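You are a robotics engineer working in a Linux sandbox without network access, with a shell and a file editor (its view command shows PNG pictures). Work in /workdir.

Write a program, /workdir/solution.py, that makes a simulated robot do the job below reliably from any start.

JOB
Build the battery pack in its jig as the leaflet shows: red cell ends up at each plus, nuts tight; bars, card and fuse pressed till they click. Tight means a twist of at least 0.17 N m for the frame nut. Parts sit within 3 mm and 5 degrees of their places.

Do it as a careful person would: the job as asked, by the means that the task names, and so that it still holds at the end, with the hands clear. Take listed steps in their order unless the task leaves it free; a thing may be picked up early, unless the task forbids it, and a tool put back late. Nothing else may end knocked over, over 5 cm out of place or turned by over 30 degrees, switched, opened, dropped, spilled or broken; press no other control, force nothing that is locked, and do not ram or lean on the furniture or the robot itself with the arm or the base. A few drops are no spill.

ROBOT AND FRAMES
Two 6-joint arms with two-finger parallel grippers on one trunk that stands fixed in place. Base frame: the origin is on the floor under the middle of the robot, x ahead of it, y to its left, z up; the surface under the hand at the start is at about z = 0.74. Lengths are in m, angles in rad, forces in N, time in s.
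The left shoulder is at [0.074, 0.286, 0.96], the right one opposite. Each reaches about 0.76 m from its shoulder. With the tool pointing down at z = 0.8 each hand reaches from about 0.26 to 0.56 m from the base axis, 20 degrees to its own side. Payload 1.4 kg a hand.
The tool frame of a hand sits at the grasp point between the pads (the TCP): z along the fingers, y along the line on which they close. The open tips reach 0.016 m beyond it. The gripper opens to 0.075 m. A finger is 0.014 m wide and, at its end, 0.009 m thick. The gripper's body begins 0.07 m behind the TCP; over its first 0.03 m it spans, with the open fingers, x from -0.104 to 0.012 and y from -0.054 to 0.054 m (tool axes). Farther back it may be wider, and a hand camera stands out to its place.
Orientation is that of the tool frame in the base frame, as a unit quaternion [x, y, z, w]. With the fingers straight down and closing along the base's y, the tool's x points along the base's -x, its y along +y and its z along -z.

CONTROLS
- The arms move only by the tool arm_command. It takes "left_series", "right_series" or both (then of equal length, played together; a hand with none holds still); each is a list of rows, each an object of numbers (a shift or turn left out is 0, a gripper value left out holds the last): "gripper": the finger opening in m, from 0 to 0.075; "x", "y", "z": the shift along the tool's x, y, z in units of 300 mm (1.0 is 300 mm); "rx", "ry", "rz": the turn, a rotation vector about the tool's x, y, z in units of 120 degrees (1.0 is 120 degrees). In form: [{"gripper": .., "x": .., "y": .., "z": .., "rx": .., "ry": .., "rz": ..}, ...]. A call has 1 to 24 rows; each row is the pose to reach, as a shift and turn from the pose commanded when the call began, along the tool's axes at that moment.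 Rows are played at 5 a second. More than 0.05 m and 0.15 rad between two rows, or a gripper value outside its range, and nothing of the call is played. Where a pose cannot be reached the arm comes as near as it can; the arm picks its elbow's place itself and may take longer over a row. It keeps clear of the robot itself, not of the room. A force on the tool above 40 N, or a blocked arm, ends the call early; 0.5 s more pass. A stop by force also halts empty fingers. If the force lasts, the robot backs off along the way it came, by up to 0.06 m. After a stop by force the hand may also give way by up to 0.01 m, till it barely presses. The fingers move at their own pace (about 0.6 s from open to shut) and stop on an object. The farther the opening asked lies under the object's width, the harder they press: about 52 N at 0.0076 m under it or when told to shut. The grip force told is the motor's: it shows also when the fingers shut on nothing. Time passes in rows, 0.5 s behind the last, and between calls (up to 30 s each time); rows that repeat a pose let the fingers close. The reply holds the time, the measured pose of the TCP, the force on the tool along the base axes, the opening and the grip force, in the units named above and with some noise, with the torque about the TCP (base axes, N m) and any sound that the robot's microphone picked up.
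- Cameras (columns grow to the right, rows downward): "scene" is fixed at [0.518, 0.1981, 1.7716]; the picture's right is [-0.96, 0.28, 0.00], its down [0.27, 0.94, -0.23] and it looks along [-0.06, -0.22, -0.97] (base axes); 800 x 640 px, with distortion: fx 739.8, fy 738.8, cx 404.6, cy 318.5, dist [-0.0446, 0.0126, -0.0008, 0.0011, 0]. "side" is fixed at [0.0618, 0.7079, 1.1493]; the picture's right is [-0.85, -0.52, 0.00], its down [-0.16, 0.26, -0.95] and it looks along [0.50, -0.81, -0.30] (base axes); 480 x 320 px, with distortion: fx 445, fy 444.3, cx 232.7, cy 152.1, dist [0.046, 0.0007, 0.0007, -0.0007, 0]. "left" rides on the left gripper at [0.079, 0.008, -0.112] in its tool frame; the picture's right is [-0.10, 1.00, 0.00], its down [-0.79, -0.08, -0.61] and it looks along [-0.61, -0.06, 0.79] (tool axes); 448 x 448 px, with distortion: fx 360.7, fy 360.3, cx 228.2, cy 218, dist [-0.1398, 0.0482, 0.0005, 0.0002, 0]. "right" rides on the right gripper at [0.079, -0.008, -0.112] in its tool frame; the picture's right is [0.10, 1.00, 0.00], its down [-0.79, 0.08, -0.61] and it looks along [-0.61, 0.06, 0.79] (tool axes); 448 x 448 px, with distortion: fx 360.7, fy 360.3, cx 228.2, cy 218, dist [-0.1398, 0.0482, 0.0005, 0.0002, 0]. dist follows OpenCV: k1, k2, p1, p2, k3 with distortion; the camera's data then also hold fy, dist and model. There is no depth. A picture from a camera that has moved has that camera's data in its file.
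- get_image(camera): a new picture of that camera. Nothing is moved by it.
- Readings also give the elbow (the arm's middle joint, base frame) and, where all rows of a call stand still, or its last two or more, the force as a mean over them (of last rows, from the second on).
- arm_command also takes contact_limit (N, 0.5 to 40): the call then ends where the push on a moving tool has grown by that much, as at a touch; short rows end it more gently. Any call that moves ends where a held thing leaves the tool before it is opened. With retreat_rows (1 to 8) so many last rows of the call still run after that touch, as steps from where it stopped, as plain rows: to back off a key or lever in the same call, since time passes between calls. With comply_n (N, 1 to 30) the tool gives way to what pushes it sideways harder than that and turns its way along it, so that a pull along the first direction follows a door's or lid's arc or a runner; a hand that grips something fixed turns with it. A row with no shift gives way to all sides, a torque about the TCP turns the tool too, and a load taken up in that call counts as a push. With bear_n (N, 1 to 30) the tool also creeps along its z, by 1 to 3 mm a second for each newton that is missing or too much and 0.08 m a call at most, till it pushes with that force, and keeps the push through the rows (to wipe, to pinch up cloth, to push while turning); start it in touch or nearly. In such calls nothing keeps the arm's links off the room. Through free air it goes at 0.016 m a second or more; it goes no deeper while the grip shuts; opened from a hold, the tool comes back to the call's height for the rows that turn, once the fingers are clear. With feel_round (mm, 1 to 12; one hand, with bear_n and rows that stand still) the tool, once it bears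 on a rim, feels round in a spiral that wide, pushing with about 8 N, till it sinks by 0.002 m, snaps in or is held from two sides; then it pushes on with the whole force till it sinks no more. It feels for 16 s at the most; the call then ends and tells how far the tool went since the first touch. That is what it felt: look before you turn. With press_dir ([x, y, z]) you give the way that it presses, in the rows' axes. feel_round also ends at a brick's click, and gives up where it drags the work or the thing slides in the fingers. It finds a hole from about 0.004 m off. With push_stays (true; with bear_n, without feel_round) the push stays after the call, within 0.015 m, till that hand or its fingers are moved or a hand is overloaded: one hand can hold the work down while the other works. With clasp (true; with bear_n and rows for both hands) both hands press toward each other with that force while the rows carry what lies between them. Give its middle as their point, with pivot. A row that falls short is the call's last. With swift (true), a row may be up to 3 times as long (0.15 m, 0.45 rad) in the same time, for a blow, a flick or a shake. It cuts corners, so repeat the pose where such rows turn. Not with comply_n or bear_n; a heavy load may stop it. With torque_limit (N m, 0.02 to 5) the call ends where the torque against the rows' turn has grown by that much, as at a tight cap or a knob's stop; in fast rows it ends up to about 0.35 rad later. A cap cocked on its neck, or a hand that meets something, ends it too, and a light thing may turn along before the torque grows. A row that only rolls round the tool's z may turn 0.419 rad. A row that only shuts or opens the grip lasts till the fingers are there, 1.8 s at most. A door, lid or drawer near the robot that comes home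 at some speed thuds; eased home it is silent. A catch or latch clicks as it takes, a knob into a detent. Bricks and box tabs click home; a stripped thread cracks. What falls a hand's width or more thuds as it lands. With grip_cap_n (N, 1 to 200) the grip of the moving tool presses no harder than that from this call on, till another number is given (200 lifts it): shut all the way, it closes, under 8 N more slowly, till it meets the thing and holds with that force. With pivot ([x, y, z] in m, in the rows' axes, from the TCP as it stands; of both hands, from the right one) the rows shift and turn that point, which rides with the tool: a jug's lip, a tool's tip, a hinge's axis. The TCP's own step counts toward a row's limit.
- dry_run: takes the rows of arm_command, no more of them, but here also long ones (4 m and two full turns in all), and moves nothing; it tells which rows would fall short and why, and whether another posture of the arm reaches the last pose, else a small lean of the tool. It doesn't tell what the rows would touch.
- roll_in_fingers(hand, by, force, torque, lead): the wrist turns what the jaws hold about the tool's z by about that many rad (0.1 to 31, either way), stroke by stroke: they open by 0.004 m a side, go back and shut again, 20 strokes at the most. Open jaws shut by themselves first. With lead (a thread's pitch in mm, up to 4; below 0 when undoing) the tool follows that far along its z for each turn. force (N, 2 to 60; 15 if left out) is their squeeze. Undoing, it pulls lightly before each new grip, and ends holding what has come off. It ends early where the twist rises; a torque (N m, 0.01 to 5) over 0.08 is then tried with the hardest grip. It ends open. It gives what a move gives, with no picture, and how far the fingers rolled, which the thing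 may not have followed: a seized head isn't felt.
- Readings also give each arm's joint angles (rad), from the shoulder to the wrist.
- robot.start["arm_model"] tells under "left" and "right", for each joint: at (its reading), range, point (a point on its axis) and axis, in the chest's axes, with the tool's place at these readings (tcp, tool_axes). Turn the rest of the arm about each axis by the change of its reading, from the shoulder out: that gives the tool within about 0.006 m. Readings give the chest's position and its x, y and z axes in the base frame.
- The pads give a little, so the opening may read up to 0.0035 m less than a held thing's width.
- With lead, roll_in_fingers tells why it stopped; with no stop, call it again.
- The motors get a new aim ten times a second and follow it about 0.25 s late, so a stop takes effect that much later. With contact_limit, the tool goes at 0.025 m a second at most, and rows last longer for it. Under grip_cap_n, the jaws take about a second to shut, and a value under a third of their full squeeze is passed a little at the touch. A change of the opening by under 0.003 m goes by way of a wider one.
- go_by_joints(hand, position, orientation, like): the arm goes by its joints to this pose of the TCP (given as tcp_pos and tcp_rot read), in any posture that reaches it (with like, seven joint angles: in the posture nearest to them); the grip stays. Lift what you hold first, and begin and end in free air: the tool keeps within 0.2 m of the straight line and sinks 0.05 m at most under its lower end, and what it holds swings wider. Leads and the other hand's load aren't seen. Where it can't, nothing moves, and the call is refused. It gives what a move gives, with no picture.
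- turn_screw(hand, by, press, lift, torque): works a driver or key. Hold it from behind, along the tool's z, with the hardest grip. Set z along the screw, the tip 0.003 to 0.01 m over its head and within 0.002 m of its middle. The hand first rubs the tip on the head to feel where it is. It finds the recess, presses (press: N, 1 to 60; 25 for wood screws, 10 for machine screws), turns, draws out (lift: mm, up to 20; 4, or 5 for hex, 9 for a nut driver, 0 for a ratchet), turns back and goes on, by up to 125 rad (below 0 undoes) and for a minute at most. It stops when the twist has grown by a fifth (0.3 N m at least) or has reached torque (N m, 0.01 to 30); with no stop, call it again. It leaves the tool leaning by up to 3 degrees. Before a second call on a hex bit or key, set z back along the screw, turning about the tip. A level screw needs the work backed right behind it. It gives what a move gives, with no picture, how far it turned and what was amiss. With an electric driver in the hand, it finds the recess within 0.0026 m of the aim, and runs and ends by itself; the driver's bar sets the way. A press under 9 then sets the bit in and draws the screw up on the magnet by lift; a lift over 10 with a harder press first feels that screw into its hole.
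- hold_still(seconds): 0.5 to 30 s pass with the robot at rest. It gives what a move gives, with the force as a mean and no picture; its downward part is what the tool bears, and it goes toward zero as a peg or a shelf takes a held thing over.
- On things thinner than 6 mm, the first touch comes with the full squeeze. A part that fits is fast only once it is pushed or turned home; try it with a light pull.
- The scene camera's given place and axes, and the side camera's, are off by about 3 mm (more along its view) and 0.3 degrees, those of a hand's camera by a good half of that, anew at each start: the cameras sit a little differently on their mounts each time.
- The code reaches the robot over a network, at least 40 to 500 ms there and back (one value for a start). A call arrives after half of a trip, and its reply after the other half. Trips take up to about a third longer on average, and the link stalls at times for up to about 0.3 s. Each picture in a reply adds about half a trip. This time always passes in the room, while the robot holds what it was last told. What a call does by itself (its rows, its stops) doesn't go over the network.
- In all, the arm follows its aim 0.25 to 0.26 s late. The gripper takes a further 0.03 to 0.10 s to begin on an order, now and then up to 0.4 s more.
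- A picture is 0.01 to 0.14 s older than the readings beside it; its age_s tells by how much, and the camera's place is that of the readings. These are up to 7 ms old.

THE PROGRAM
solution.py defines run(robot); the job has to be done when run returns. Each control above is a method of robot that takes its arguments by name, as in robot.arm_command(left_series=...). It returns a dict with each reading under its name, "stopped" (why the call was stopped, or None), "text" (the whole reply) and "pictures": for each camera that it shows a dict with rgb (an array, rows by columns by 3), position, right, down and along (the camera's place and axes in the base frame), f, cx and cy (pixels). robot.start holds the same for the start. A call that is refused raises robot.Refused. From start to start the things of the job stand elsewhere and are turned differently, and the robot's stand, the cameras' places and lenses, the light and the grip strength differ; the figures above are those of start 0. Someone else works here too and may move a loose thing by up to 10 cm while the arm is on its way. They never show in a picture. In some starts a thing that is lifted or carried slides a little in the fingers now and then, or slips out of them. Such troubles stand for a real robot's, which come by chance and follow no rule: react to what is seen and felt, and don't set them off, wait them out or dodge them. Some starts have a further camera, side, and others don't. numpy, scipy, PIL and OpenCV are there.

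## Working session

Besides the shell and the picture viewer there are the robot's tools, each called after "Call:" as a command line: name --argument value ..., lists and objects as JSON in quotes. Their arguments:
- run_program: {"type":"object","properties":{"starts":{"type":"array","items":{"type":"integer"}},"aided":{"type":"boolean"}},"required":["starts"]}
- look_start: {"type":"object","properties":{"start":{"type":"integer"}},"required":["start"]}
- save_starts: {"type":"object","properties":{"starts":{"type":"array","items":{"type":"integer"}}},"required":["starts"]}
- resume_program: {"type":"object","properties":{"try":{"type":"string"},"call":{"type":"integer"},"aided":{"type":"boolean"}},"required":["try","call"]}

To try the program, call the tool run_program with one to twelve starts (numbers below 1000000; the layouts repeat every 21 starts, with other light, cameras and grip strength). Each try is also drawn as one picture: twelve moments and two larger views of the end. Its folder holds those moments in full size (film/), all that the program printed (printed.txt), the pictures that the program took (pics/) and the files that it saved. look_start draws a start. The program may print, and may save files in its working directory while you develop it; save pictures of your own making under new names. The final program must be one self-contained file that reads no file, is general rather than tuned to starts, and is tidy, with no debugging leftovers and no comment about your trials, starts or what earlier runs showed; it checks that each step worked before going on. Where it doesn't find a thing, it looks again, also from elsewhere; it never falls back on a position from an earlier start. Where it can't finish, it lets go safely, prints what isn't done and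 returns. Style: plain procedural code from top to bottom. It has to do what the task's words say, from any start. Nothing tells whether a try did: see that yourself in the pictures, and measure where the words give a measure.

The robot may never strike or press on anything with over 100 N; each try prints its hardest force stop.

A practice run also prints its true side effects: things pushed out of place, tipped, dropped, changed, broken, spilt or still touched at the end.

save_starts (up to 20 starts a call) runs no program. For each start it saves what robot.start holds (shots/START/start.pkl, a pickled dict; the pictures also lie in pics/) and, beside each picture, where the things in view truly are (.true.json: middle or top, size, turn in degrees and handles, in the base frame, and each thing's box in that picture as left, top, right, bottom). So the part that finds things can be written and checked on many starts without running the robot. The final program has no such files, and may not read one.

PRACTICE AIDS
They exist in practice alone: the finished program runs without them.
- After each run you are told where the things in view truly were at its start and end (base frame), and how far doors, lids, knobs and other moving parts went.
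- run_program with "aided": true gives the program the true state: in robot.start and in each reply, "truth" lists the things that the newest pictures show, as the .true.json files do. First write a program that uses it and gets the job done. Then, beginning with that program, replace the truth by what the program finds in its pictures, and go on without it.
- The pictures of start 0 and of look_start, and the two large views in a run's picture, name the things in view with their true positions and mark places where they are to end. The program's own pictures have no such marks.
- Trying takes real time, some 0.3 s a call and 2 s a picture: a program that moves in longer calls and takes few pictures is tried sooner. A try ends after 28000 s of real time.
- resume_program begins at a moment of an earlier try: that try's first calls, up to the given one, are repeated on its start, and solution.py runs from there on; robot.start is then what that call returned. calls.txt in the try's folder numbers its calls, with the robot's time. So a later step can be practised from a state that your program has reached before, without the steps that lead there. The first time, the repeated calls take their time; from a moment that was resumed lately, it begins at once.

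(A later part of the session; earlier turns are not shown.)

Call:
run_program --starts '[155,176,197,218,161,182,203,224,156,160,151,147]'

```text
start 155: the program ran to its end; ended at 559 s after 321 calls; force stops 0; side effects: none; picture: runs/030_start155/film.png
truly, at the start (base frame, m): 
truly, at the end (base frame, m): 
hold 123, card 147, fuse 279 real 1212

start 176: the program ran to its end; ended at 568 s after 302 calls; force stops 0; side effects: none; picture: runs/030_start176/film.png
truly, at the start (base frame, m): 
truly, at the end (base frame, m): 
hold 137, card 139, fuse 281 real 1228

start 197: the program ran to its end; ended at 684 s after 343 calls; force stops 0; side effects: pack fuse is still touched; picture: runs/030_start197/film.png
truly, at the start (base frame, m): 
truly, at the end (base frame, m): 
hold 124, card 256, CAP real 1381

start 218: the program ran to its end; ended at 729 s after 306 calls; force stops 0; side effects: pack fuse on the floor; picture: runs/030_start218/film.png
truly, at the start (base frame, m): 
truly, at the end (base frame, m): 
hold 131, card 362, CAP real 1384

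start 161: the program ran to its end; ended at 617 s after 345 calls; force stops 0; side effects: none; picture: runs/030_start161/film.png
truly, at the start (base frame, m): 
truly, at the end (base frame, m): 
hold 107, card 198, CAP real 1382

start 182: the program ran to its end; ended at 682 s after 428 calls; force stops 0; side effects: pack fuse is still touched; picture: runs/030_start182/film.png
truly, at the start (base frame, m): 
truly, at the end (base frame, m): 
hold 146, card 223, CAP real 1381

start 203: the program ran to its end; ended at 657 s after 323 calls; force stops 0; side effects: none; picture: runs/030_start203/film.png
truly, at the start (base frame, m): 
truly, at the end (base frame, m): 
hold 334, CAP real 1383

start 224: the program ran to its end; ended at 644 s after 366 calls; force stops 0; side effects: pack fuse is still touched; picture: runs/030_start224/film.png
truly, at the start (base frame, m): 
truly, at the end (base frame, m): 
hold 125, card 185, CAP real 1380

start 156: the program ran to its end; ended at 707 s after 386 calls; force stops 0; side effects: pack card is still touched; picture: runs/030_start156/film.png
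truly, at the start (base frame, m): 
truly, at the end (base frame, m): 
hold 134, CAP real 1381

start 160: the program ran to its end; ended at 629 s after 328 calls; force stops 0; side effects: none; picture: runs/030_start160/film.png
truly, at the start (base frame, m): 
truly, at the end (base frame, m): 
hold 115, card 393, fuse 116 real 1275

start 151: the program ran to its end; ended at 572 s after 207 calls; force stops 0; side effects: none; picture: runs/030_start151/film.png
truly, at the start (base frame, m): 
truly, at the end (base frame, m): 
hold 159, card 302, fuse 104 real 1246

start 147: the program ran to its end; ended at 543 s after 298 calls; force stops 0; side effects: none; picture: runs/030_start147/film.png
truly, at the start (base frame, m): 
truly, at the end (base frame, m): 
hold 113, card 298, fuse 125 real 1214
```

```bash
cd /workdir; for k in 155 176 197 218 161 182 203 224 156 160 151 147; do echo "== $k L$((k%21))"; grep -h "^TRIAL\|^TROUBLE\|^SEAT\|^THUMB\|^PICK.*\(card\|fuse\)" runs/030_start$k/log.txt | sed 's/TRIAL //; s/-0\.0\b/0/g; s/\b0\.0\b/0/g; s/ z \[.*//; s/ at\[[^]]*\]//' | cut -c1-170; done
```

```text
== 155 L8
SEAT hold 123 real 395
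PICK w6 to holder lean -0.23 card right cost 48.8 legs 1 pitch 5/5 pad[0 0 37.0]
card face 0.65 F n71 h 5.9 5.9 6.5 [-0.1 1.1 5.5][-0.2 -8.3 0.3] -> [-0.1 1.5 6.1][0.1 -8.0 0.2] slid [-0.1 0.1 0.1 0.2 0.1 0]
card face 0.65 W n81 h 6.0 6.0 6.8 [0.4 -0.4 5.4][-0.7 -8.2 0.1] -> [-0.2 1.2 6.3][-0.4 -8.0 0.2] slid [-0.1 0 0.1 0.1 0.1 0]
card face 1 F n93 h 15.4 9.6 10.1 [1.1 1.4 15.0][-0.1 -13.5 0] -> [-0.5 0.7 9.7][-0.2 -14.9 0.3] slid [0 0 0.1 0.1 0 0]
card face 0.65 F n106 h 16.6 7.6 7.7 [1.8 0.1 16.3][0 -8.6 0] -> [-0.3 0.5 7.1][-0.6 -9.8 0.5] slid [0 -0.1 0.1 0 0 0]
card face 0.65 W n122 h 13.1 9.1 9.0 [-1.4 -1.8 12.3][-1.1 -8.2 0.1] -> [-2.3 -3.8 8.3][-1.1 -8.2 -0.1] slid [0 -0.1 0.1 0 0 0]
card face 0.65 f n138 h 11.3 9.5 9.8 [-0.8 -2.3 10.6][-1.0 -8.1 0.2] -> [-4.2 -2.4 8.6][-2.0 -10.4 -0.1] slid [0 0 0.1 0 0 0]
SEAT card 147 real 690
PICK w29 to card rack lean -0.28 fuse right cost 31.6 legs 1 pitch -20/70 pad[7.6 0 22.0]
PICK w8 to holder lean -0.28 fuse right cost 51.1 legs 1 pitch 10/10 pad[0 0 26.0]
fuse face 0.65 F n192 h 10.2 9.0 8.6 [0.1 -0.4 9.6][-0.2 -10.6 0] -> [-0.3 -0.2 8.0][0.3 -11.3 0.2] slid [0 0.1 0 0.1 0 -0.1]
fuse face 0.65 W n209 h 9.5 9.4 9.8 [0.6 0.1 9.0][-0.1 -10.4 0.1] -> [0 0.1 9.3][0.4 -10.6 0.3] slid [0 0 0 0 0 -0.1]
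fuse face 1 F n224 h 16.3 15.2 11.1 [1.9 0.7 15.7][0.1 -16.8 0] -> [-0.5 0.3 10.5][0.1 -19.0 1.0] slid [0 0 0 0.1 0 -0.1]
TROUBLE the right hand is held up
PICK w8 to holder lean 0.28 fuse left cost 49.9 legs 1 pitch 25/21 pad[0 0 29.0]
THUMB fuse left
SEAT fuse 279 real 1201
== 176 L8
SEAT hold 137 real 470
PICK w6 to holder lean -0.23 card right cost 48.8 legs 1 pitch 5/5 pad[0 0 37.0]
card face 0.65 F n75 h 18.3 17.8 17.8 [0.8 0.2 17.8][-0.3 -8.3 0.1] -> [-0.3 -1.0 16.8][-1.4 -10.2 -0.2] slid [0 0.1 0 0 0 0]
card face 0.65 W n88 h 6.6 6.6 6.4 [-0.2 -0.5 6.3][0.1 -8.5 0.2] -> [0.3 -1.1 6.0][-0.1 -8.4 0.2] slid [-0.1 0 0 0 0.1 0]
card face 1 F n107 h 14.4 8.9 8.0 [-0.8 -2.2 13.9][-0.4 -12.9 0.3] -> [-0.7 -4.9 6.2][-3.0 -11.3 0.3] slid [-0.1 0 0 0 0.1 0]
card face 0.65 F n120 h 6.0 6.0 6.0 [1.8 4.3 5.4][0.7 -9.1 0.4] -> [2.5 3.2 5.4][0.7 -9.2 0.4] slid [0 0 0 0 0 0]
SEAT card 139 real 740
PICK w29 to card rack lean -0.28 fuse right cost 29.2 legs 1 pitch -15/75 pad[7.6 0 22.0]
PICK w8 to holder lean -0.28 fuse right cost 48.3 legs 1 pitch 5/5 pad[0 0 29.0]
fuse face 0.65 F n170 h 17.9 18.0 17.5 [-0.1 0.7 17.3][-0.3 -10.4 0.3] -> [1.5 -3.0 16.8][-0.4 -12.1 -0.2] slid [0 0.1 0 0 0 0]
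TROUBLE the right hand is held up
PICK w8 to holder lean -0.28 fuse right cost 48.3 legs 1 pitch 15/15 pad[0 0 29.0]
THUMB fuse left
SEAT fuse 281 real 1215
== 197 L8
SEAT hold 124 real 443
PICK w6 to holder lean -0.23 card right cost 49.0 legs 1 pitch 10/10 pad[0 0 37.0]
card face 0.65 F n70 h 15.7 5.7 5.0 [1.1 1.1 15.4][0.1 -8.9 0.2] -> [0.5 0 4.6][-0.3 -8.3 -1.2] slid [-0.1 0.1 0.1 -0.1 0.1 0.1]
card face 0.65 W n86 h 9.1 7.8 6.2 [-1.0 -1.0 8.7][0.1 -8.1 -0.6] -> [0.3 -4.0 5.7][0.3 -8.2 -0.5] slid [0 0 0 0 0 0]
card face 1 F n100 h 16.8 17.6 17.2 [2.9 -1.7 16.4][0 -12.9 -0.4] -> [8.0 -5.0 16.6][0.7 -15.6 0.8] slid [0 0 0 -0.1 0 0]
card face 0.65 F n114 h 16.5 13.9 16.9 [0 -1.1 16.1][0.2 -8.6 -0.1] -> [0.1 -2.9 13.5][-6.2 -10.3 -0.8] slid [-0.1 -5.4 1.7 -8.5 0.2 0.3]
TROUBLE the right hand is held up
PICK w6 to holder lean -0.23 card right cost 47.9 legs 1 pitch 9/9 pad[0 0 34.0]
THUMB card left
SEAT card 256 real 899
PICK w29 to card rack lean -0.28 fuse right cost 31.6 legs 1 pitch -20/70 pad[7.6 0 22.0]
PICK w8 to holder lean -0.28 fuse right cost 48.1 legs 1 pitch 0/-2 pad[0 0 26.0]
fuse face 0.65 F n240 h 13.2 14.1 13.4 [1.3 0.2 12.6][-0.2 -10.5 0.2] -> [3.9 -1.1 12.3][-1.8 -13.1 0.2] slid [0 0 0 0.1 0.1 0.2]
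fuse face 0.65 W n255 h 12.8 12.9 12.6 [4.3 0.2 12.2][0 -10.9 0.2] -> [5.6 -0.8 12.0][-0.2 -11.2 0.4] slid [0 0 0 0.1 0.1 0.1]
fuse face 1 F n269 h 12.7 12.9 13.6 [2.9 -2.8 11.9][-0.5 -16.8 0] -> [6.1 -3.8 12.5][-1.5 -19.9 0.4] slid [0 0 0 0.1 0.1 0.1]
fuse face 0.65 F n285 h 12.7 13.0 13.3 [1.3 -1.7 12.1][0.1 -10.6 -0.3] -> [3.1 -3.1 12.2][-1.5 -13.4 0.3] slid [0 0 0 0 0 0]
fuse face 0.65 W n298 h 12.4 12.3 12.3 [2.1 0.1 11.9][0 -10.4 0] -> [4.4 -2.2 11.6][-0.4 -11.1 -0.1] slid [0 0 0 0 0 0]
fuse face 0.65 f n312 h 12.1 12.3 12.7 [2.2 -0.4 11.4][0.4 -10.9 -0.2] -> [2.7 -3.6 11.8][-1.1 -12.3 0] slid [0 0 0 0 0 0]
== 218 L8
SEAT hold 131 real 422
PICK w6 to holder lean -0.23 card right cost 48.4 legs 1 pitch 5/5 pad[0 0 34.0]
card face 0.65 F n70 h 14.6 5.8 5.0 [2.8 -0.5 14.3][-0.1 -8.6 -0.1] -> [0.8 1.7 3.9][-1.7 -9.7 -0.7] slid [0 -0.1 0 -0.1 0.1 -0.2]
card face 0.65 W n85 h 5.8 5.8 6.2 [1.5 1.0 5.4][0.2 -8.5 -0.6] -> [0.4 1.2 5.9][0.1 -8.3 -0.7] slid [0 0 0 -0.1 0 -0.1]
card face 1 F n100 h 14.2 10.6 10.6 [1.1 -1.6 13.9][0 -13.6 0.1] -> [0.9 0.2 9.8][1.3 -13.3 0.2] slid [0 -0.1 0 0 0.1 0]
card face 0.65 F n114 h 13.3 8.2 6.7 [1.8 -0.3 12.8][0.3 -8.7 -0.2] -> [0.2 2.0 6.2][-0.5 -8.6 0] slid [0 0 0 0 0 0]
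card face 0.65 W n127 h 12.1 11.3 10.8 [1.6 -1.2 11.8][0.1 -8.7 0] -> [-0.1 0 10.3][-0.6 -8.3 -0.3] slid [0 -0.1 0 -0.1 0 0]
card face 0.65 f n140 h 11.1 10.5 9.3 [1.4 -0.3 10.7][0.3 -8.7 -0.1] -> [0 2.8 8.8][0.6 -9.8 -0.4] slid [0 -0.1 0 -0.1 0 0]
THUMB card left
TROUBLE the card is not fast in its place
THUMB card left
TROUBLE the card is not fast in its place
THUMB card left
SEAT card 362 real 1065
PICK w29 to card rack lean -0.28 fuse right cost 28.6 legs 1 pitch -25/65 pad[7.6 0 26.0]
PICK w8 to holder lean -0.28 fuse right cost 51.1 legs 1 pitch 10/8 pad[0 0 26.0]
TROUBLE the right hand is held up
TROUBLE the right hand is held up
TROUBLE the right hand is held up
== 161 L14
SEAT hold 107 real 406
PICK w6 to holder lean -0.23 card right cost 48.4 legs 1 pitch 0/0 pad[0 0 34.0]
card face 0.65 F n68 h 16.2 16.3 16.8 [3.9 -1.3 15.8][0.1 -9.1 -0.2] -> [3.0 -6.0 15.8][-1.1 -11.3 1.4] slid [-0.1 0.3 0.3 0.5 0.5 0.1]
card face 0.65 W n80 h 17.5 16.6 17.3 [0.2 -1.0 17.1][-0.2 -8.6 -0.1] -> [3.3 -4.0 16.6][-0.7 -9.2 -0.2] slid [0 0 0.2 0.1 0 0]
card face 1 F n92 h 17.5 17.4 17.9 [2.8 -1.7 17.0][-0.4 -13.4 -0.2] -> [4.3 -4.5 16.6][-1.5 -17.4 1.7] slid [0 0 0.1 0 0 0]
card face 0.65 F n106 h 7.2 7.2 6.9 [0.3 0.2 6.8][-0.1 -8.1 0] -> [0.2 -1.1 6.5][-0.2 -8.0 0.1] slid [0 -0.1 0.1 0 0 0]
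card face 0.65 W n120 h 18.5 18.3 18.7 [5.0 -2.0 17.8][-0.8 -9.8 -0.2] -> [7.6 -4.6 18.0][-0.7 -10.4 -0.2] slid [0 0 0.1 0 0 0]
card face 0.65 f n135 h 8.2 6.0 6.5 [-0.4 0.2 7.9][-0.1 -8.1 0.3] -> [-2.4 -0.7 5.5][-1.6 -9.3 0.4] slid [0 -0.1 0.1 -0.1 0 0]
THUMB card left
SEAT card 198 real 815
PICK w29 to node lean 0.00 fuse right cost 43.2 legs 2 pitch 20/20 pad[-7.6 0 22.0]
PICK w29 to card rack lean 0.28 fuse right cost 28.6 legs 1 pitch -25/65 pad[-7.6 0 22.0]
PICK w8 to holder lean 0.28 fuse right cost 51.2 legs 1 pitch 5/5 pad[0 0 26.0]
fuse face 0.65 F n229 h 12.9 12.7 20.0 [2.0 -1.3 12.4][-0.2 -10.5 0.3] -> [2.5 -6.0 19.0][1.5 -13.2 0.4] slid [-0.1 3.5 7.6 -2.2 0.1 0.3]
fuse face 0.65 W n247 h 15.6 16.0 15.2 [-1.5 -0.9 15.0][-0.6 -9.4 0.2] -> [-1.1 -2.0 14.7][-0.2 -9.5 0.7] slid [0 0.1 0.3 -0.1 0 0]
fuse face 1 F n265 h 15.7 15.3 16.1 [-2.3 -1.8 15.0][-0.3 -15.0 0.8] -> [-1.9 -2.7 15.4][-0.4 -15.8 0.7] slid [0 0 0.1 -0.1 0 0]
TROUBLE the right hand is held up
PICK w8 to holder lean 0.28 fuse right cost 48.1 legs 1 pitch 11/10 pad[0 0 29.0]
TROUBLE the right hand is held up
TROUBLE the right hand is held up
TROUBLE the right hand is held up
TROUBLE the fuse cannot be reached
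TROUBLE the fuse cannot be reached
TROUBLE the fuse cannot be reached
== 182 L14
SEAT hold 146 real 471
PICK w6 to holder lean -0.23 card right cost 48.3 legs 1 pitch 5/5 pad[0 0 34.0]
card face 0.65 F n75 h 5.1 5.1 6.1 [0.5 1.1 4.7][-0.2 -8.6 0.1] -> [0.2 0.5 5.8][-0.1 -8.3 0] slid [-0.1 0 0.1 -0.1 0.1 0]
card face 0.65 W n90 h 14.2 14.8 15.9 [0.7 -1.8 13.6][-0.6 -8.9 0.1] -> [0.3 -1.2 15.1][-0.9 -8.8 0.3] slid [0 -0.3 0 -0.3 0 0]
card face 1 F n103 h 15.1 7.9 8.5 [1.2 0.9 14.6][-0.3 -13.2 0] -> [0.3 0.1 8.0][-0.5 -13.2 0] slid [0 -0.1 0.1 -0.1 0 0]
card face 0.65 F n117 h 15.2 11.7 4.9 [0.7 1.3 14.9][0.1 -8.6 0] -> [1.5 -0.5 2.2][-5.1 -9.4 -1.6] slid [-0.3 -1.9 -9.3 -5.4 0.4 -0.6]
card face 0.65 W n132 h 12.6 12.5 12.8 [3.3 0.2 12.2][0.1 -9.3 0.1] -> [4.5 -1.7 12.3][-0.3 -9.8 0.5] slid [0.1 0.1 -0.1 0 -0.1 0]
card face 0.65 f n144 h 12.7 11.6 12.9 [1.3 -2.6 12.2][-0.4 -8.6 -0.1] -> [-0.2 -5.4 12.3][-0.5 -10.7 0.8] slid [0 0 0 0 0 0]
THUMB card left
SEAT card 223 real 870
PICK w29 to node lean 0.00 fuse right cost 44.3 legs 2 pitch 20/20 pad[-7.6 0 22.0]
PICK w29 to card rack lean 0.28 fuse right cost 29.8 legs 1 pitch -20/70 pad[-7.6 0 26.0]
TROUBLE the fuse does not go into its place
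PICK w29 to card rack lean 0.28 fuse right cost 36.6 legs 1 pitch -25/65 pad[-7.6 0 22.0]
== 203 L14
TROUBLE the holder does not go into its place
SEAT hold 334 real 834
PICK w6 to holder lean -0.23 card right cost 48.3 legs 1 pitch 5/5 pad[0 0 34.0]
card face 0.65 F n183 h 5.1 5.1 6.1 [-1.3 0.4 4.8][-0.1 -8.3 0] -> [0 0.1 5.8][0.1 -8.3 0] slid [0 0 0.1 0 0 0]
card face 0.65 W n197 h 16.0 16.1 15.1 [1.5 -0.4 15.6][-0.2 -8.8 0.2] -> [4.7 1.6 14.8][0 -9.0 0.1] slid [0 0.2 -0.6 -0.1 0 0]
card face 1 F n212 h 13.3 13.8 13.5 [0.3 -0.9 12.7][-0.4 -13.0 0.1] -> [2.8 -0.5 12.8][-0.8 -18.6 -0.1] slid [0 0.1 -0.2 0 -0.1 0]
card face 0.65 F n228 h 12.1 12.3 11.7 [0.8 -0.6 11.7][0 -8.7 -0.3] -> [4.2 0.5 10.8][-1.1 -13.3 0.7] slid [0 0.2 -0.2 0.1 0 0]
card face 0.65 W n243 h 11.2 11.0 10.8 [2.1 1.1 10.8][0.2 -9.0 -0.1] -> [6.7 -0.1 10.3][-0.2 -9.8 -0.3] slid [0 0.1 0 0 0 0]
card face 0.65 f n254 h 10.8 3.6 3.5 [0.2 -0.9 10.4][0.2 -8.7 -0.1] -> [0.8 3.7 2.9][-0.8 -10.8 -0.9] slid [0 0.1 -0.1 0 0 0]
THUMB card left
TROUBLE the card is not fast in its place
THUMB card left
TROUBLE the card is not fast in its place
== 224 L14
SEAT hold 125 real 424
PICK w6 to holder lean -0.23 card right cost 48.7 legs 1 pitch 5/5 pad[0 0 37.0]
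card face 0.65 F n65 h 13.9 2.6 2.5 [-0.3 1.0 13.6][0.1 -8.7 0.4] -> [0.5 0.5 2.0][0.3 -8.3 0] slid [-0.1 -0.1 0.1 -0.1 0.1 0]
card face 0.65 W n76 h 13.1 10.2 10.3 [0.5 0.8 12.8][0 -8.8 0.1] -> [0.1 0.8 10.0][-0.1 -9.0 -0.2] slid [0 -0.1 0.1 -0.1 0 0]
card face 1 F n88 h 6.7 6.7 6.6 [-0.4 0.1 6.3][-0.3 -12.9 -0.1] -> [0.7 0.9 6.2][-0.3 -13.0 -0.1] slid [0 -0.1 0.1 -0.1 0 0]
card face 0.65 F n102 h 14.6 3.8 3.6 [1.3 -0.5 14.2][0.1 -8.4 -0.1] -> [0.7 0.5 3.3][0 -9.7 0.2] slid [0 -0.1 0.1 -0.2 0 0]
card face 0.65 W n117 h 13.6 14.3 14.0 [2.4 -0.3 13.3][0 -8.6 -0.2] -> [5.8 -0.3 13.6][0.2 -9.5 -0.3] slid [0 -0.1 0.1 -0.2 0 0]
card face 0.65 f n131 h 14.5 5.2 4.8 [0.6 -0.7 13.9][0.4 -9.0 -0.4] -> [0.5 1.2 4.4][-0.2 -8.9 -0.1] slid [0 -0.1 0.1 -0.1 0 0]
THUMB card left
SEAT card 185 real 799
PICK w29 to node lean 0.00 fuse right cost 46.0 legs 2 pitch 25/25 pad[-7.6 0 26.0]
PICK w29 to card rack lean 0.28 fuse right cost 28.7 legs 1 pitch -20/70 pad[-7.6 0 26.0]
PICK w8 to holder lean 0.28 fuse right cost 48.3 legs 1 pitch 5/4 pad[0 0 29.0]
fuse face 0.65 F n234 h 15.2 15.1 14.6 [2.0 -1.8 14.6][-0.2 -10.1 -0.1] -> [5.7 -0.9 14.0][0 -13.1 -0.3] slid [-0.1 0 0.1 -0.1 0.2 0]
fuse face 0.65 W n248 h 15.3 16.0 16.0 [2.7 0.4 14.7][0.1 -10.9 -0.1] -> [6.9 1.5 15.4][0.1 -11.4 -0.3] slid [0 0 0.1 -0.1 0.1 -0.1]
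fuse face 1 F n260 h 15.7 11.9 11.1 [0.8 -1.0 14.9][-0.6 -16.0 -0.2] -> [-0.2 -0.3 10.1][1.3 -18.6 -0.1] slid [0 0 0.1 -0.1 0 0]
fuse face 0.65 F n278 h 16.7 16.7 16.2 [0.4 0.2 16.1][-0.5 -10.1 0.1] -> [5.4 0.8 15.4][-0.7 -12.6 -0.4] slid [0 0 0 0.1 0 0]
fuse face 0.65 W n293 h 16.2 16.8 16.8 [3.3 -1.8 15.5][-0.3 -10.9 -0.1] -> [6.5 -2.2 16.0][-0.3 -11.2 -0.3] slid [0 0 0.1 0 0 0]
fuse face 0.65 f n308 h 11.9 10.4 11.0 [-0.9 -0.9 11.4][-0.3 -10.2 -0.2] -> [0.1 0.3 9.9][-2.6 -10.1 0.1] slid [0 0 0 0.1 0 0]
TROUBLE the right hand is held up
TROUBLE the fuse has shifted too far in the fingers
== 156 L9
SEAT hold 134 real 418
PICK w60 to holder lean 0.00 card right cost 6.3 legs 1 pitch 54/55 pad[-3.0 0 30.0]
card edge 1 W n66 h 14.7 13.8 13.6 [5.9 1.3 14.4][0.4 -1.4 -0.7] -> [10.3 0.5 13.3][0.1 -3.9 -1.6] slid [0 0 0.1 0 -0.3 0]
card edge 1 f n81 h 14.4 15.1 15.4 [3.5 -0.7 14.2][0.2 -1.3 -0.5] -> [2.7 -7.0 14.3][1.9 -3.7 0.1] slid [0 0 0 0 -0.1 0]
card edge 1 W n97 h 15.1 14.0 13.6 [5.3 1.8 14.8][0.4 -1.8 -0.8] -> [10.0 -0.1 13.4][0.1 -3.5 -1.7] slid [0 0 0 0 0 0]
card edge 1 f n111 h 14.8 13.3 13.8 [7.0 3.2 14.3][0.9 -2.3 -0.9] -> [4.4 0 13.4][0.3 -5.1 -1.4] slid [-0.2 0 0 0 0.3 0]
card edge 1 W n125 h 14.5 13.5 13.7 [5.6 1.3 14.3][0.2 -1.8 -0.8] -> [9.6 -0.5 13.4][0.1 -3.4 -1.6] slid [0 0 0 0 -0.1 0]
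card edge 1 f n140 h 14.7 13.2 13.8 [5.1 1.7 14.4][0.3 -2.2 -0.7] -> [4.0 -3.8 13.4][0.3 -4.9 -0.9] slid [-0.2 0 -0.1 0 0.2 0]
TROUBLE the card does not go into its place
== 160 L13
SEAT hold 115 real 351
PICK w60 to holder lean 0.00 card right cost 6.1 legs 1 pitch 48/50 pad[-3.0 0 30.0]
card edge 1 W n64 h 14.3 13.5 14.8 [11.9 4.7 13.7][1.1 -3.3 -0.7] -> [22.8 6.4 13.8][1.8 -6.3 -1.5] slid [-0.1 -0.1 -0.1 -0.1 0.2 -0.1]
card edge 1 f n77 h 14.1 14.8 16.0 [12.2 1.7 13.6][1.0 -2.8 -0.8] -> [15.0 -1.6 14.4][2.7 -5.7 -2.5] slid [-0.1 0 -0.1 -0.1 0 0]
card edge 1 W n92 h 13.9 13.3 14.2 [7.5 2.7 13.5][0.7 -2.1 -0.4] -> [17.7 4.5 13.6][0.8 -5.2 -1.1] slid [-0.1 0 0 0 0 0]
card edge 1 f n101 h 13.9 13.0 14.4 [6.7 -0.9 13.5][0.8 -2.2 -0.9] -> [13.5 1.7 13.7][1.0 -4.9 -4.6] slid [0 0 0 0 0 0]
card edge 1 W n114 h 13.5 13.1 14.3 [7.8 2.0 13.2][0.5 -2.4 -0.6] -> [17.7 4.1 13.7][0.9 -5.3 -1.3] slid [0 0 0 0 0 0]
card edge 1 f n126 h 14.2 13.1 14.5 [9.9 1.1 13.7][1.0 -2.6 -1.0] -> [11.7 -6.1 13.7][1.1 -6.0 -2.7] slid [0 0 0 0 -0.1 0]
SEAT card 393 real 1076
PICK w29 to node lean 0.00 fuse right cost 22.2 legs 2 pitch 20/20 pad[-7.6 0 22.0]
PICK w29 to holder lean 0.00 fuse right cost 8.4 legs 1 pitch -25/65 pad[-7.6 0 26.0]
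fuse edge 1 W n311 h 9.8 3.7 4.1 [0.9 0.7 9.7][-0.3 -0.3 -0.3] -> [1.7 0.5 3.6][-1.7 -2.1 0] slid [0 0 0.1 -0.1 -0.1 0]
fuse edge 1 f n323 h 8.9 1.3 1.4 [-0.3 0.4 8.8][0.3 0.2 -0.3] -> [0.7 0.8 0.4][3.1 -3.4 -0.3] slid [0.1 0 0 0 -0.1 0]
SEAT fuse 116 real 1267
== 151 L4
SEAT hold 159 real 506
TROUBLE the card cannot be reached
TROUBLE the card cannot be reached
TROUBLE the card cannot be reached
TROUBLE the card cannot be reached
TROUBLE the card cannot be reached
PICK w60 to holder lean 0.00 card right cost 11.9 legs 1 pitch 57/60 pad[0 0 34.0]
card edge 1 W n110 h 5.0 5.0 5.5 [2.4 -0.2 4.8][0.3 0 0.1] -> [0.9 -0.5 5.2][0.4 -0.3 0.1] slid [0.3 0 0 0 -0.5 0]
card edge 1 f n119 h 4.4 4.4 3.9 [1.0 0.3 4.2][-0.3 -0.1 0.2] -> [0.2 -0.4 3.8][-0.2 0.1 0.1] slid [-0.1 0 -0.4 0 0.1 0]
card edge 1 W n136 h 13.2 12.9 14.8 [4.3 1.6 13.1][0.2 -1.1 -0.7] -> [9.9 2.3 14.5][0.4 -1.1 -1.7] slid [-0.6 0.1 1.8 0.1 2.1 0]
card edge 1 f n148 h 12.2 0.2 1.0 [2.8 -0.8 12.1][0.2 -0.9 -0.1] -> [-0.1 0.3 0.9][0.1 -0.7 -0.2] slid [-1.2 0 1.4 0 1.4 0]
SEAT card 302 real 1071
PICK w29 to node lean 0.00 fuse right cost 21.3 legs 2 pitch 35/35 pad[-7.6 0 22.0]
PICK w29 to holder lean 0.00 fuse left cost 9.5 legs 1 pitch -25/65 pad[-7.6 0 26.0]
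fuse edge 1 W n193 h 9.4 2.1 2.5 [1.5 -0.6 9.2][-0.4 -0.6 0.1] -> [2.3 -0.3 2.1][1.0 -2.2 0.2] slid [0.4 0 0.2 0 -0.2 0]
fuse edge 1 f n202 h 8.6 1.4 1.0 [-0.1 -2.2 8.4][-0.7 -0.3 0] -> [2.9 -0.4 0.5][-1.0 -4.0 0.4] slid [0.1 0 -0.1 0 0 0]
SEAT fuse 104 real 1239
== 147 L0
SEAT hold 113 real 431
PICK w60 to holder lean 0.00 card right cost 5.3 legs 1 pitch 49/50 pad[-6.0 0 30.0]
card edge 1 W n64 h 3.4 3.4 2.8 [-0.2 -0.6 3.3][-0.1 -0.2 -0.1] -> [-0.1 0 2.8][-0.1 -0.2 -0.2] slid [0.3 0 0.2 0 -0.1 0]
card edge 1 f n80 h 15.5 15.1 15.3 [7.2 0.3 15.0][0.8 -2.4 -0.9] -> [5.9 -3.7 14.2][1.8 -5.8 -2.0] slid [-0.4 0 0 0 0.3 0]
card edge 1 W n95 h 14.6 14.2 14.6 [7.3 2.6 14.2][0.6 -2.0 -0.5] -> [18.0 2.9 13.8][1.2 -5.3 -1.9] slid [-0.2 0 0 0 0.1 0]
card edge 1 f n107 h 14.8 12.8 13.6 [9.6 0.1 14.4][0.4 -2.5 -0.9] -> [8.9 -7.3 13.2][0.2 -6.1 -2.4] slid [-0.2 0 -0.1 0 0.3 -0.1]
card edge 1 W n125 h 15.0 14.8 14.7 [12.8 4.3 14.5][0.8 -2.8 -0.9] -> [26.4 5.5 13.7][1.3 -6.4 -2.2] slid [0 0 -0.1 0 0.1 -0.1]
card edge 1 f n139 h 14.7 13.3 13.9 [6.1 1.7 14.2][0.7 -2.1 -0.9] -> [7.6 -5.7 13.3][0.5 -6.1 -1.7] slid [-0.2 0 0 0 0.3 0]
THUMB card right
SEAT card 298 real 983
PICK w29 to node lean 0.00 fuse right cost 21.8 legs 2 pitch 15/15 pad[-7.6 0 22.0]
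PICK w29 to holder lean 0.00 fuse right cost 8.2 legs 1 pitch -20/70 pad[-7.6 0 22.0]
fuse edge 1 W n261 h 11.1 5.4 5.7 [-0.2 0.4 11.1][0.2 -0.4 -0.3] -> [0.4 -0.2 5.4][0.8 -2.6 -1.2] slid [0.2 0 0.1 0 -0.1 0]
fuse edge 1 f n274 h 8.0 2.7 5.3 [-1.4 1.3 8.0][0.1 0.1 0] -> [9.4 0.1 3.8][4.2 -11.1 -0.3] slid [7.8 -0.1 1.5 -0.2 -7.0 0.1]
fuse edge 1 W n293 h 8.8 0.9 1.7 [2.7 0 8.7][0.3 -0.4 -0.1] -> [7.9 0.2 1.4][0.6 -2.9 -1.5] slid [0.1 0 0.1 0 -0.2 0]
SEAT fuse 125 real 1205
```

```bash
cd /workdir; ls; wc -l src/*.py; cat dev/cfg.py; cat src/a_geom.py
```

```text
ba0.py
ba1.py
ba2.py
bb0.py
bb1.py
bb2.py
build.py
c1.py
collect.py
cp.py
crop.py
crop2.py
cs.py
cs2.py
cs3.py
d1.py
d2.py
d3.py
d4.py
d5.py
d6.py
d7.py
d8.py
d9.py
dd.py
dev
e1.py
e10.py
e11.py
e12.py
e13.py
e2.py
e3.py
e4.py
e5.py
e6.py
e7.py
e8.py
e9.py
ed.py
ev.sh
ex.py
fit.py
g1.py
g2.py
g3.py
k1.py
k2.py
k3.py
k4.py
kin.py
lg.sh
lib.py
log.txt
mod.py
p1.py
p2.py
p3.py
p4.py
p5.py
p6.py
p7.py
p8.py
p9.py
pics
q.py
q2.py
q3.py
q4.py
q5.py
r1.py
r2.py
r3.py
r4.py
rk.py
runs
s1.py
s2.py
sc.py
sh.py
sh2.py
shots
solution.py
src
src_014
src_015
src_016
src_019
src_021
src_022
src_024
src_027
src_028
src_029
src_029b
st.py
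start0
t1.py
t2.py
t3.py
t4.py
t5.py
t6.py
t7.py
t8.py
t9.py
u.py
u1.py
u2.py
u3.py
u4.py
u5.py
v
w1.py
    81 src/a_geom.py
   155 src/b_parts.py
   200 src/c_filter.py
    13 src/col.py
   280 src/d_vision.py
   325 src/e_find.py
   384 src/f_plan.py
   203 src/g_move.py
    29 src/h_seats.py
   150 src/i_look.py
   381 src/j_skills.py
  2201 total
CAP=1380; PROBES=[]; DROPS={}
"""Builds the battery pack in its jig, step by step as the leaflet shows.

Every part has a small edge-and-colour model. One Kalman filter holds the poses of the parts
together with the errors of the arms and cameras, and each picture updates it. A planner picks
the hand and the grasp for each part, by way of the table where one grasp will not do.
Lengths are in mm and angles in rad, unless a name says otherwise.
"""
from functools import cache
from itertools import product
from types import SimpleNamespace as Record

import cv2
import numpy as np
from scipy.optimize import linprog
from scipy.spatial.transform import Rotation

cv2.setNumThreads(1)
DEG = np.pi / 180
world = Record()


class Trouble(Exception):
    """A step did not work out."""


# ---------------------------------------------------------------- poses

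def pose(at=(0, 0, 0), turn=(0, 0, 0)):
    matrix = np.eye(4)
    matrix[:3, :3] = cv2.Rodrigues(np.array(turn, float))[0]
    matrix[:3, 3] = at
    return matrix


def pose_of_axes(axes, at):
    u, _, vt = np.linalg.svd(np.transpose(axes))
    matrix = pose(at)
    matrix[:3, :3] = u @ vt
    return matrix


def moved(matrix, step):
    return matrix @ pose(step[:3], step[3:])


def offset(a, b):
    """The shift and turn that lead from pose a to pose b, in a's axes."""
    step = np.linalg.inv(a) @ b
    return np.r_[step[:3, 3], Rotation.from_matrix(step[:3, :3]).as_rotvec()]


def apply(matrix, points):
    return np.asarray(points) @ matrix[:3, :3].T + matrix[:3, 3]


def adjoint(matrix):
    """Turns a small motion given in this frame into one given in the outer frame."""
    turn = matrix[:3, :3]
    return np.block([[turn, np.cross(matrix[:3, 3], turn.T).T], [np.zeros((3, 3)), turn]])


def raised(matrix, height):
    return pose((0, 0, height)) @ matrix


def pointing_down(at, yaw=0.0, pitch=0.0):
    return pose(at, (0, 0, yaw)) @ pose(turn=(0, np.pi - pitch, 0))


def length(vectors):
    return np.linalg.norm(vectors, axis=-1)


def lattice(*axes):
    return np.stack(np.meshgrid(*axes, indexing="ij"), -1).reshape(-1, len(axes))


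def evenly(low, high, step):
    count = max(1, round((high - low) / step))
    return low + (np.arange(count) + 0.5) * (high - low) / count
```

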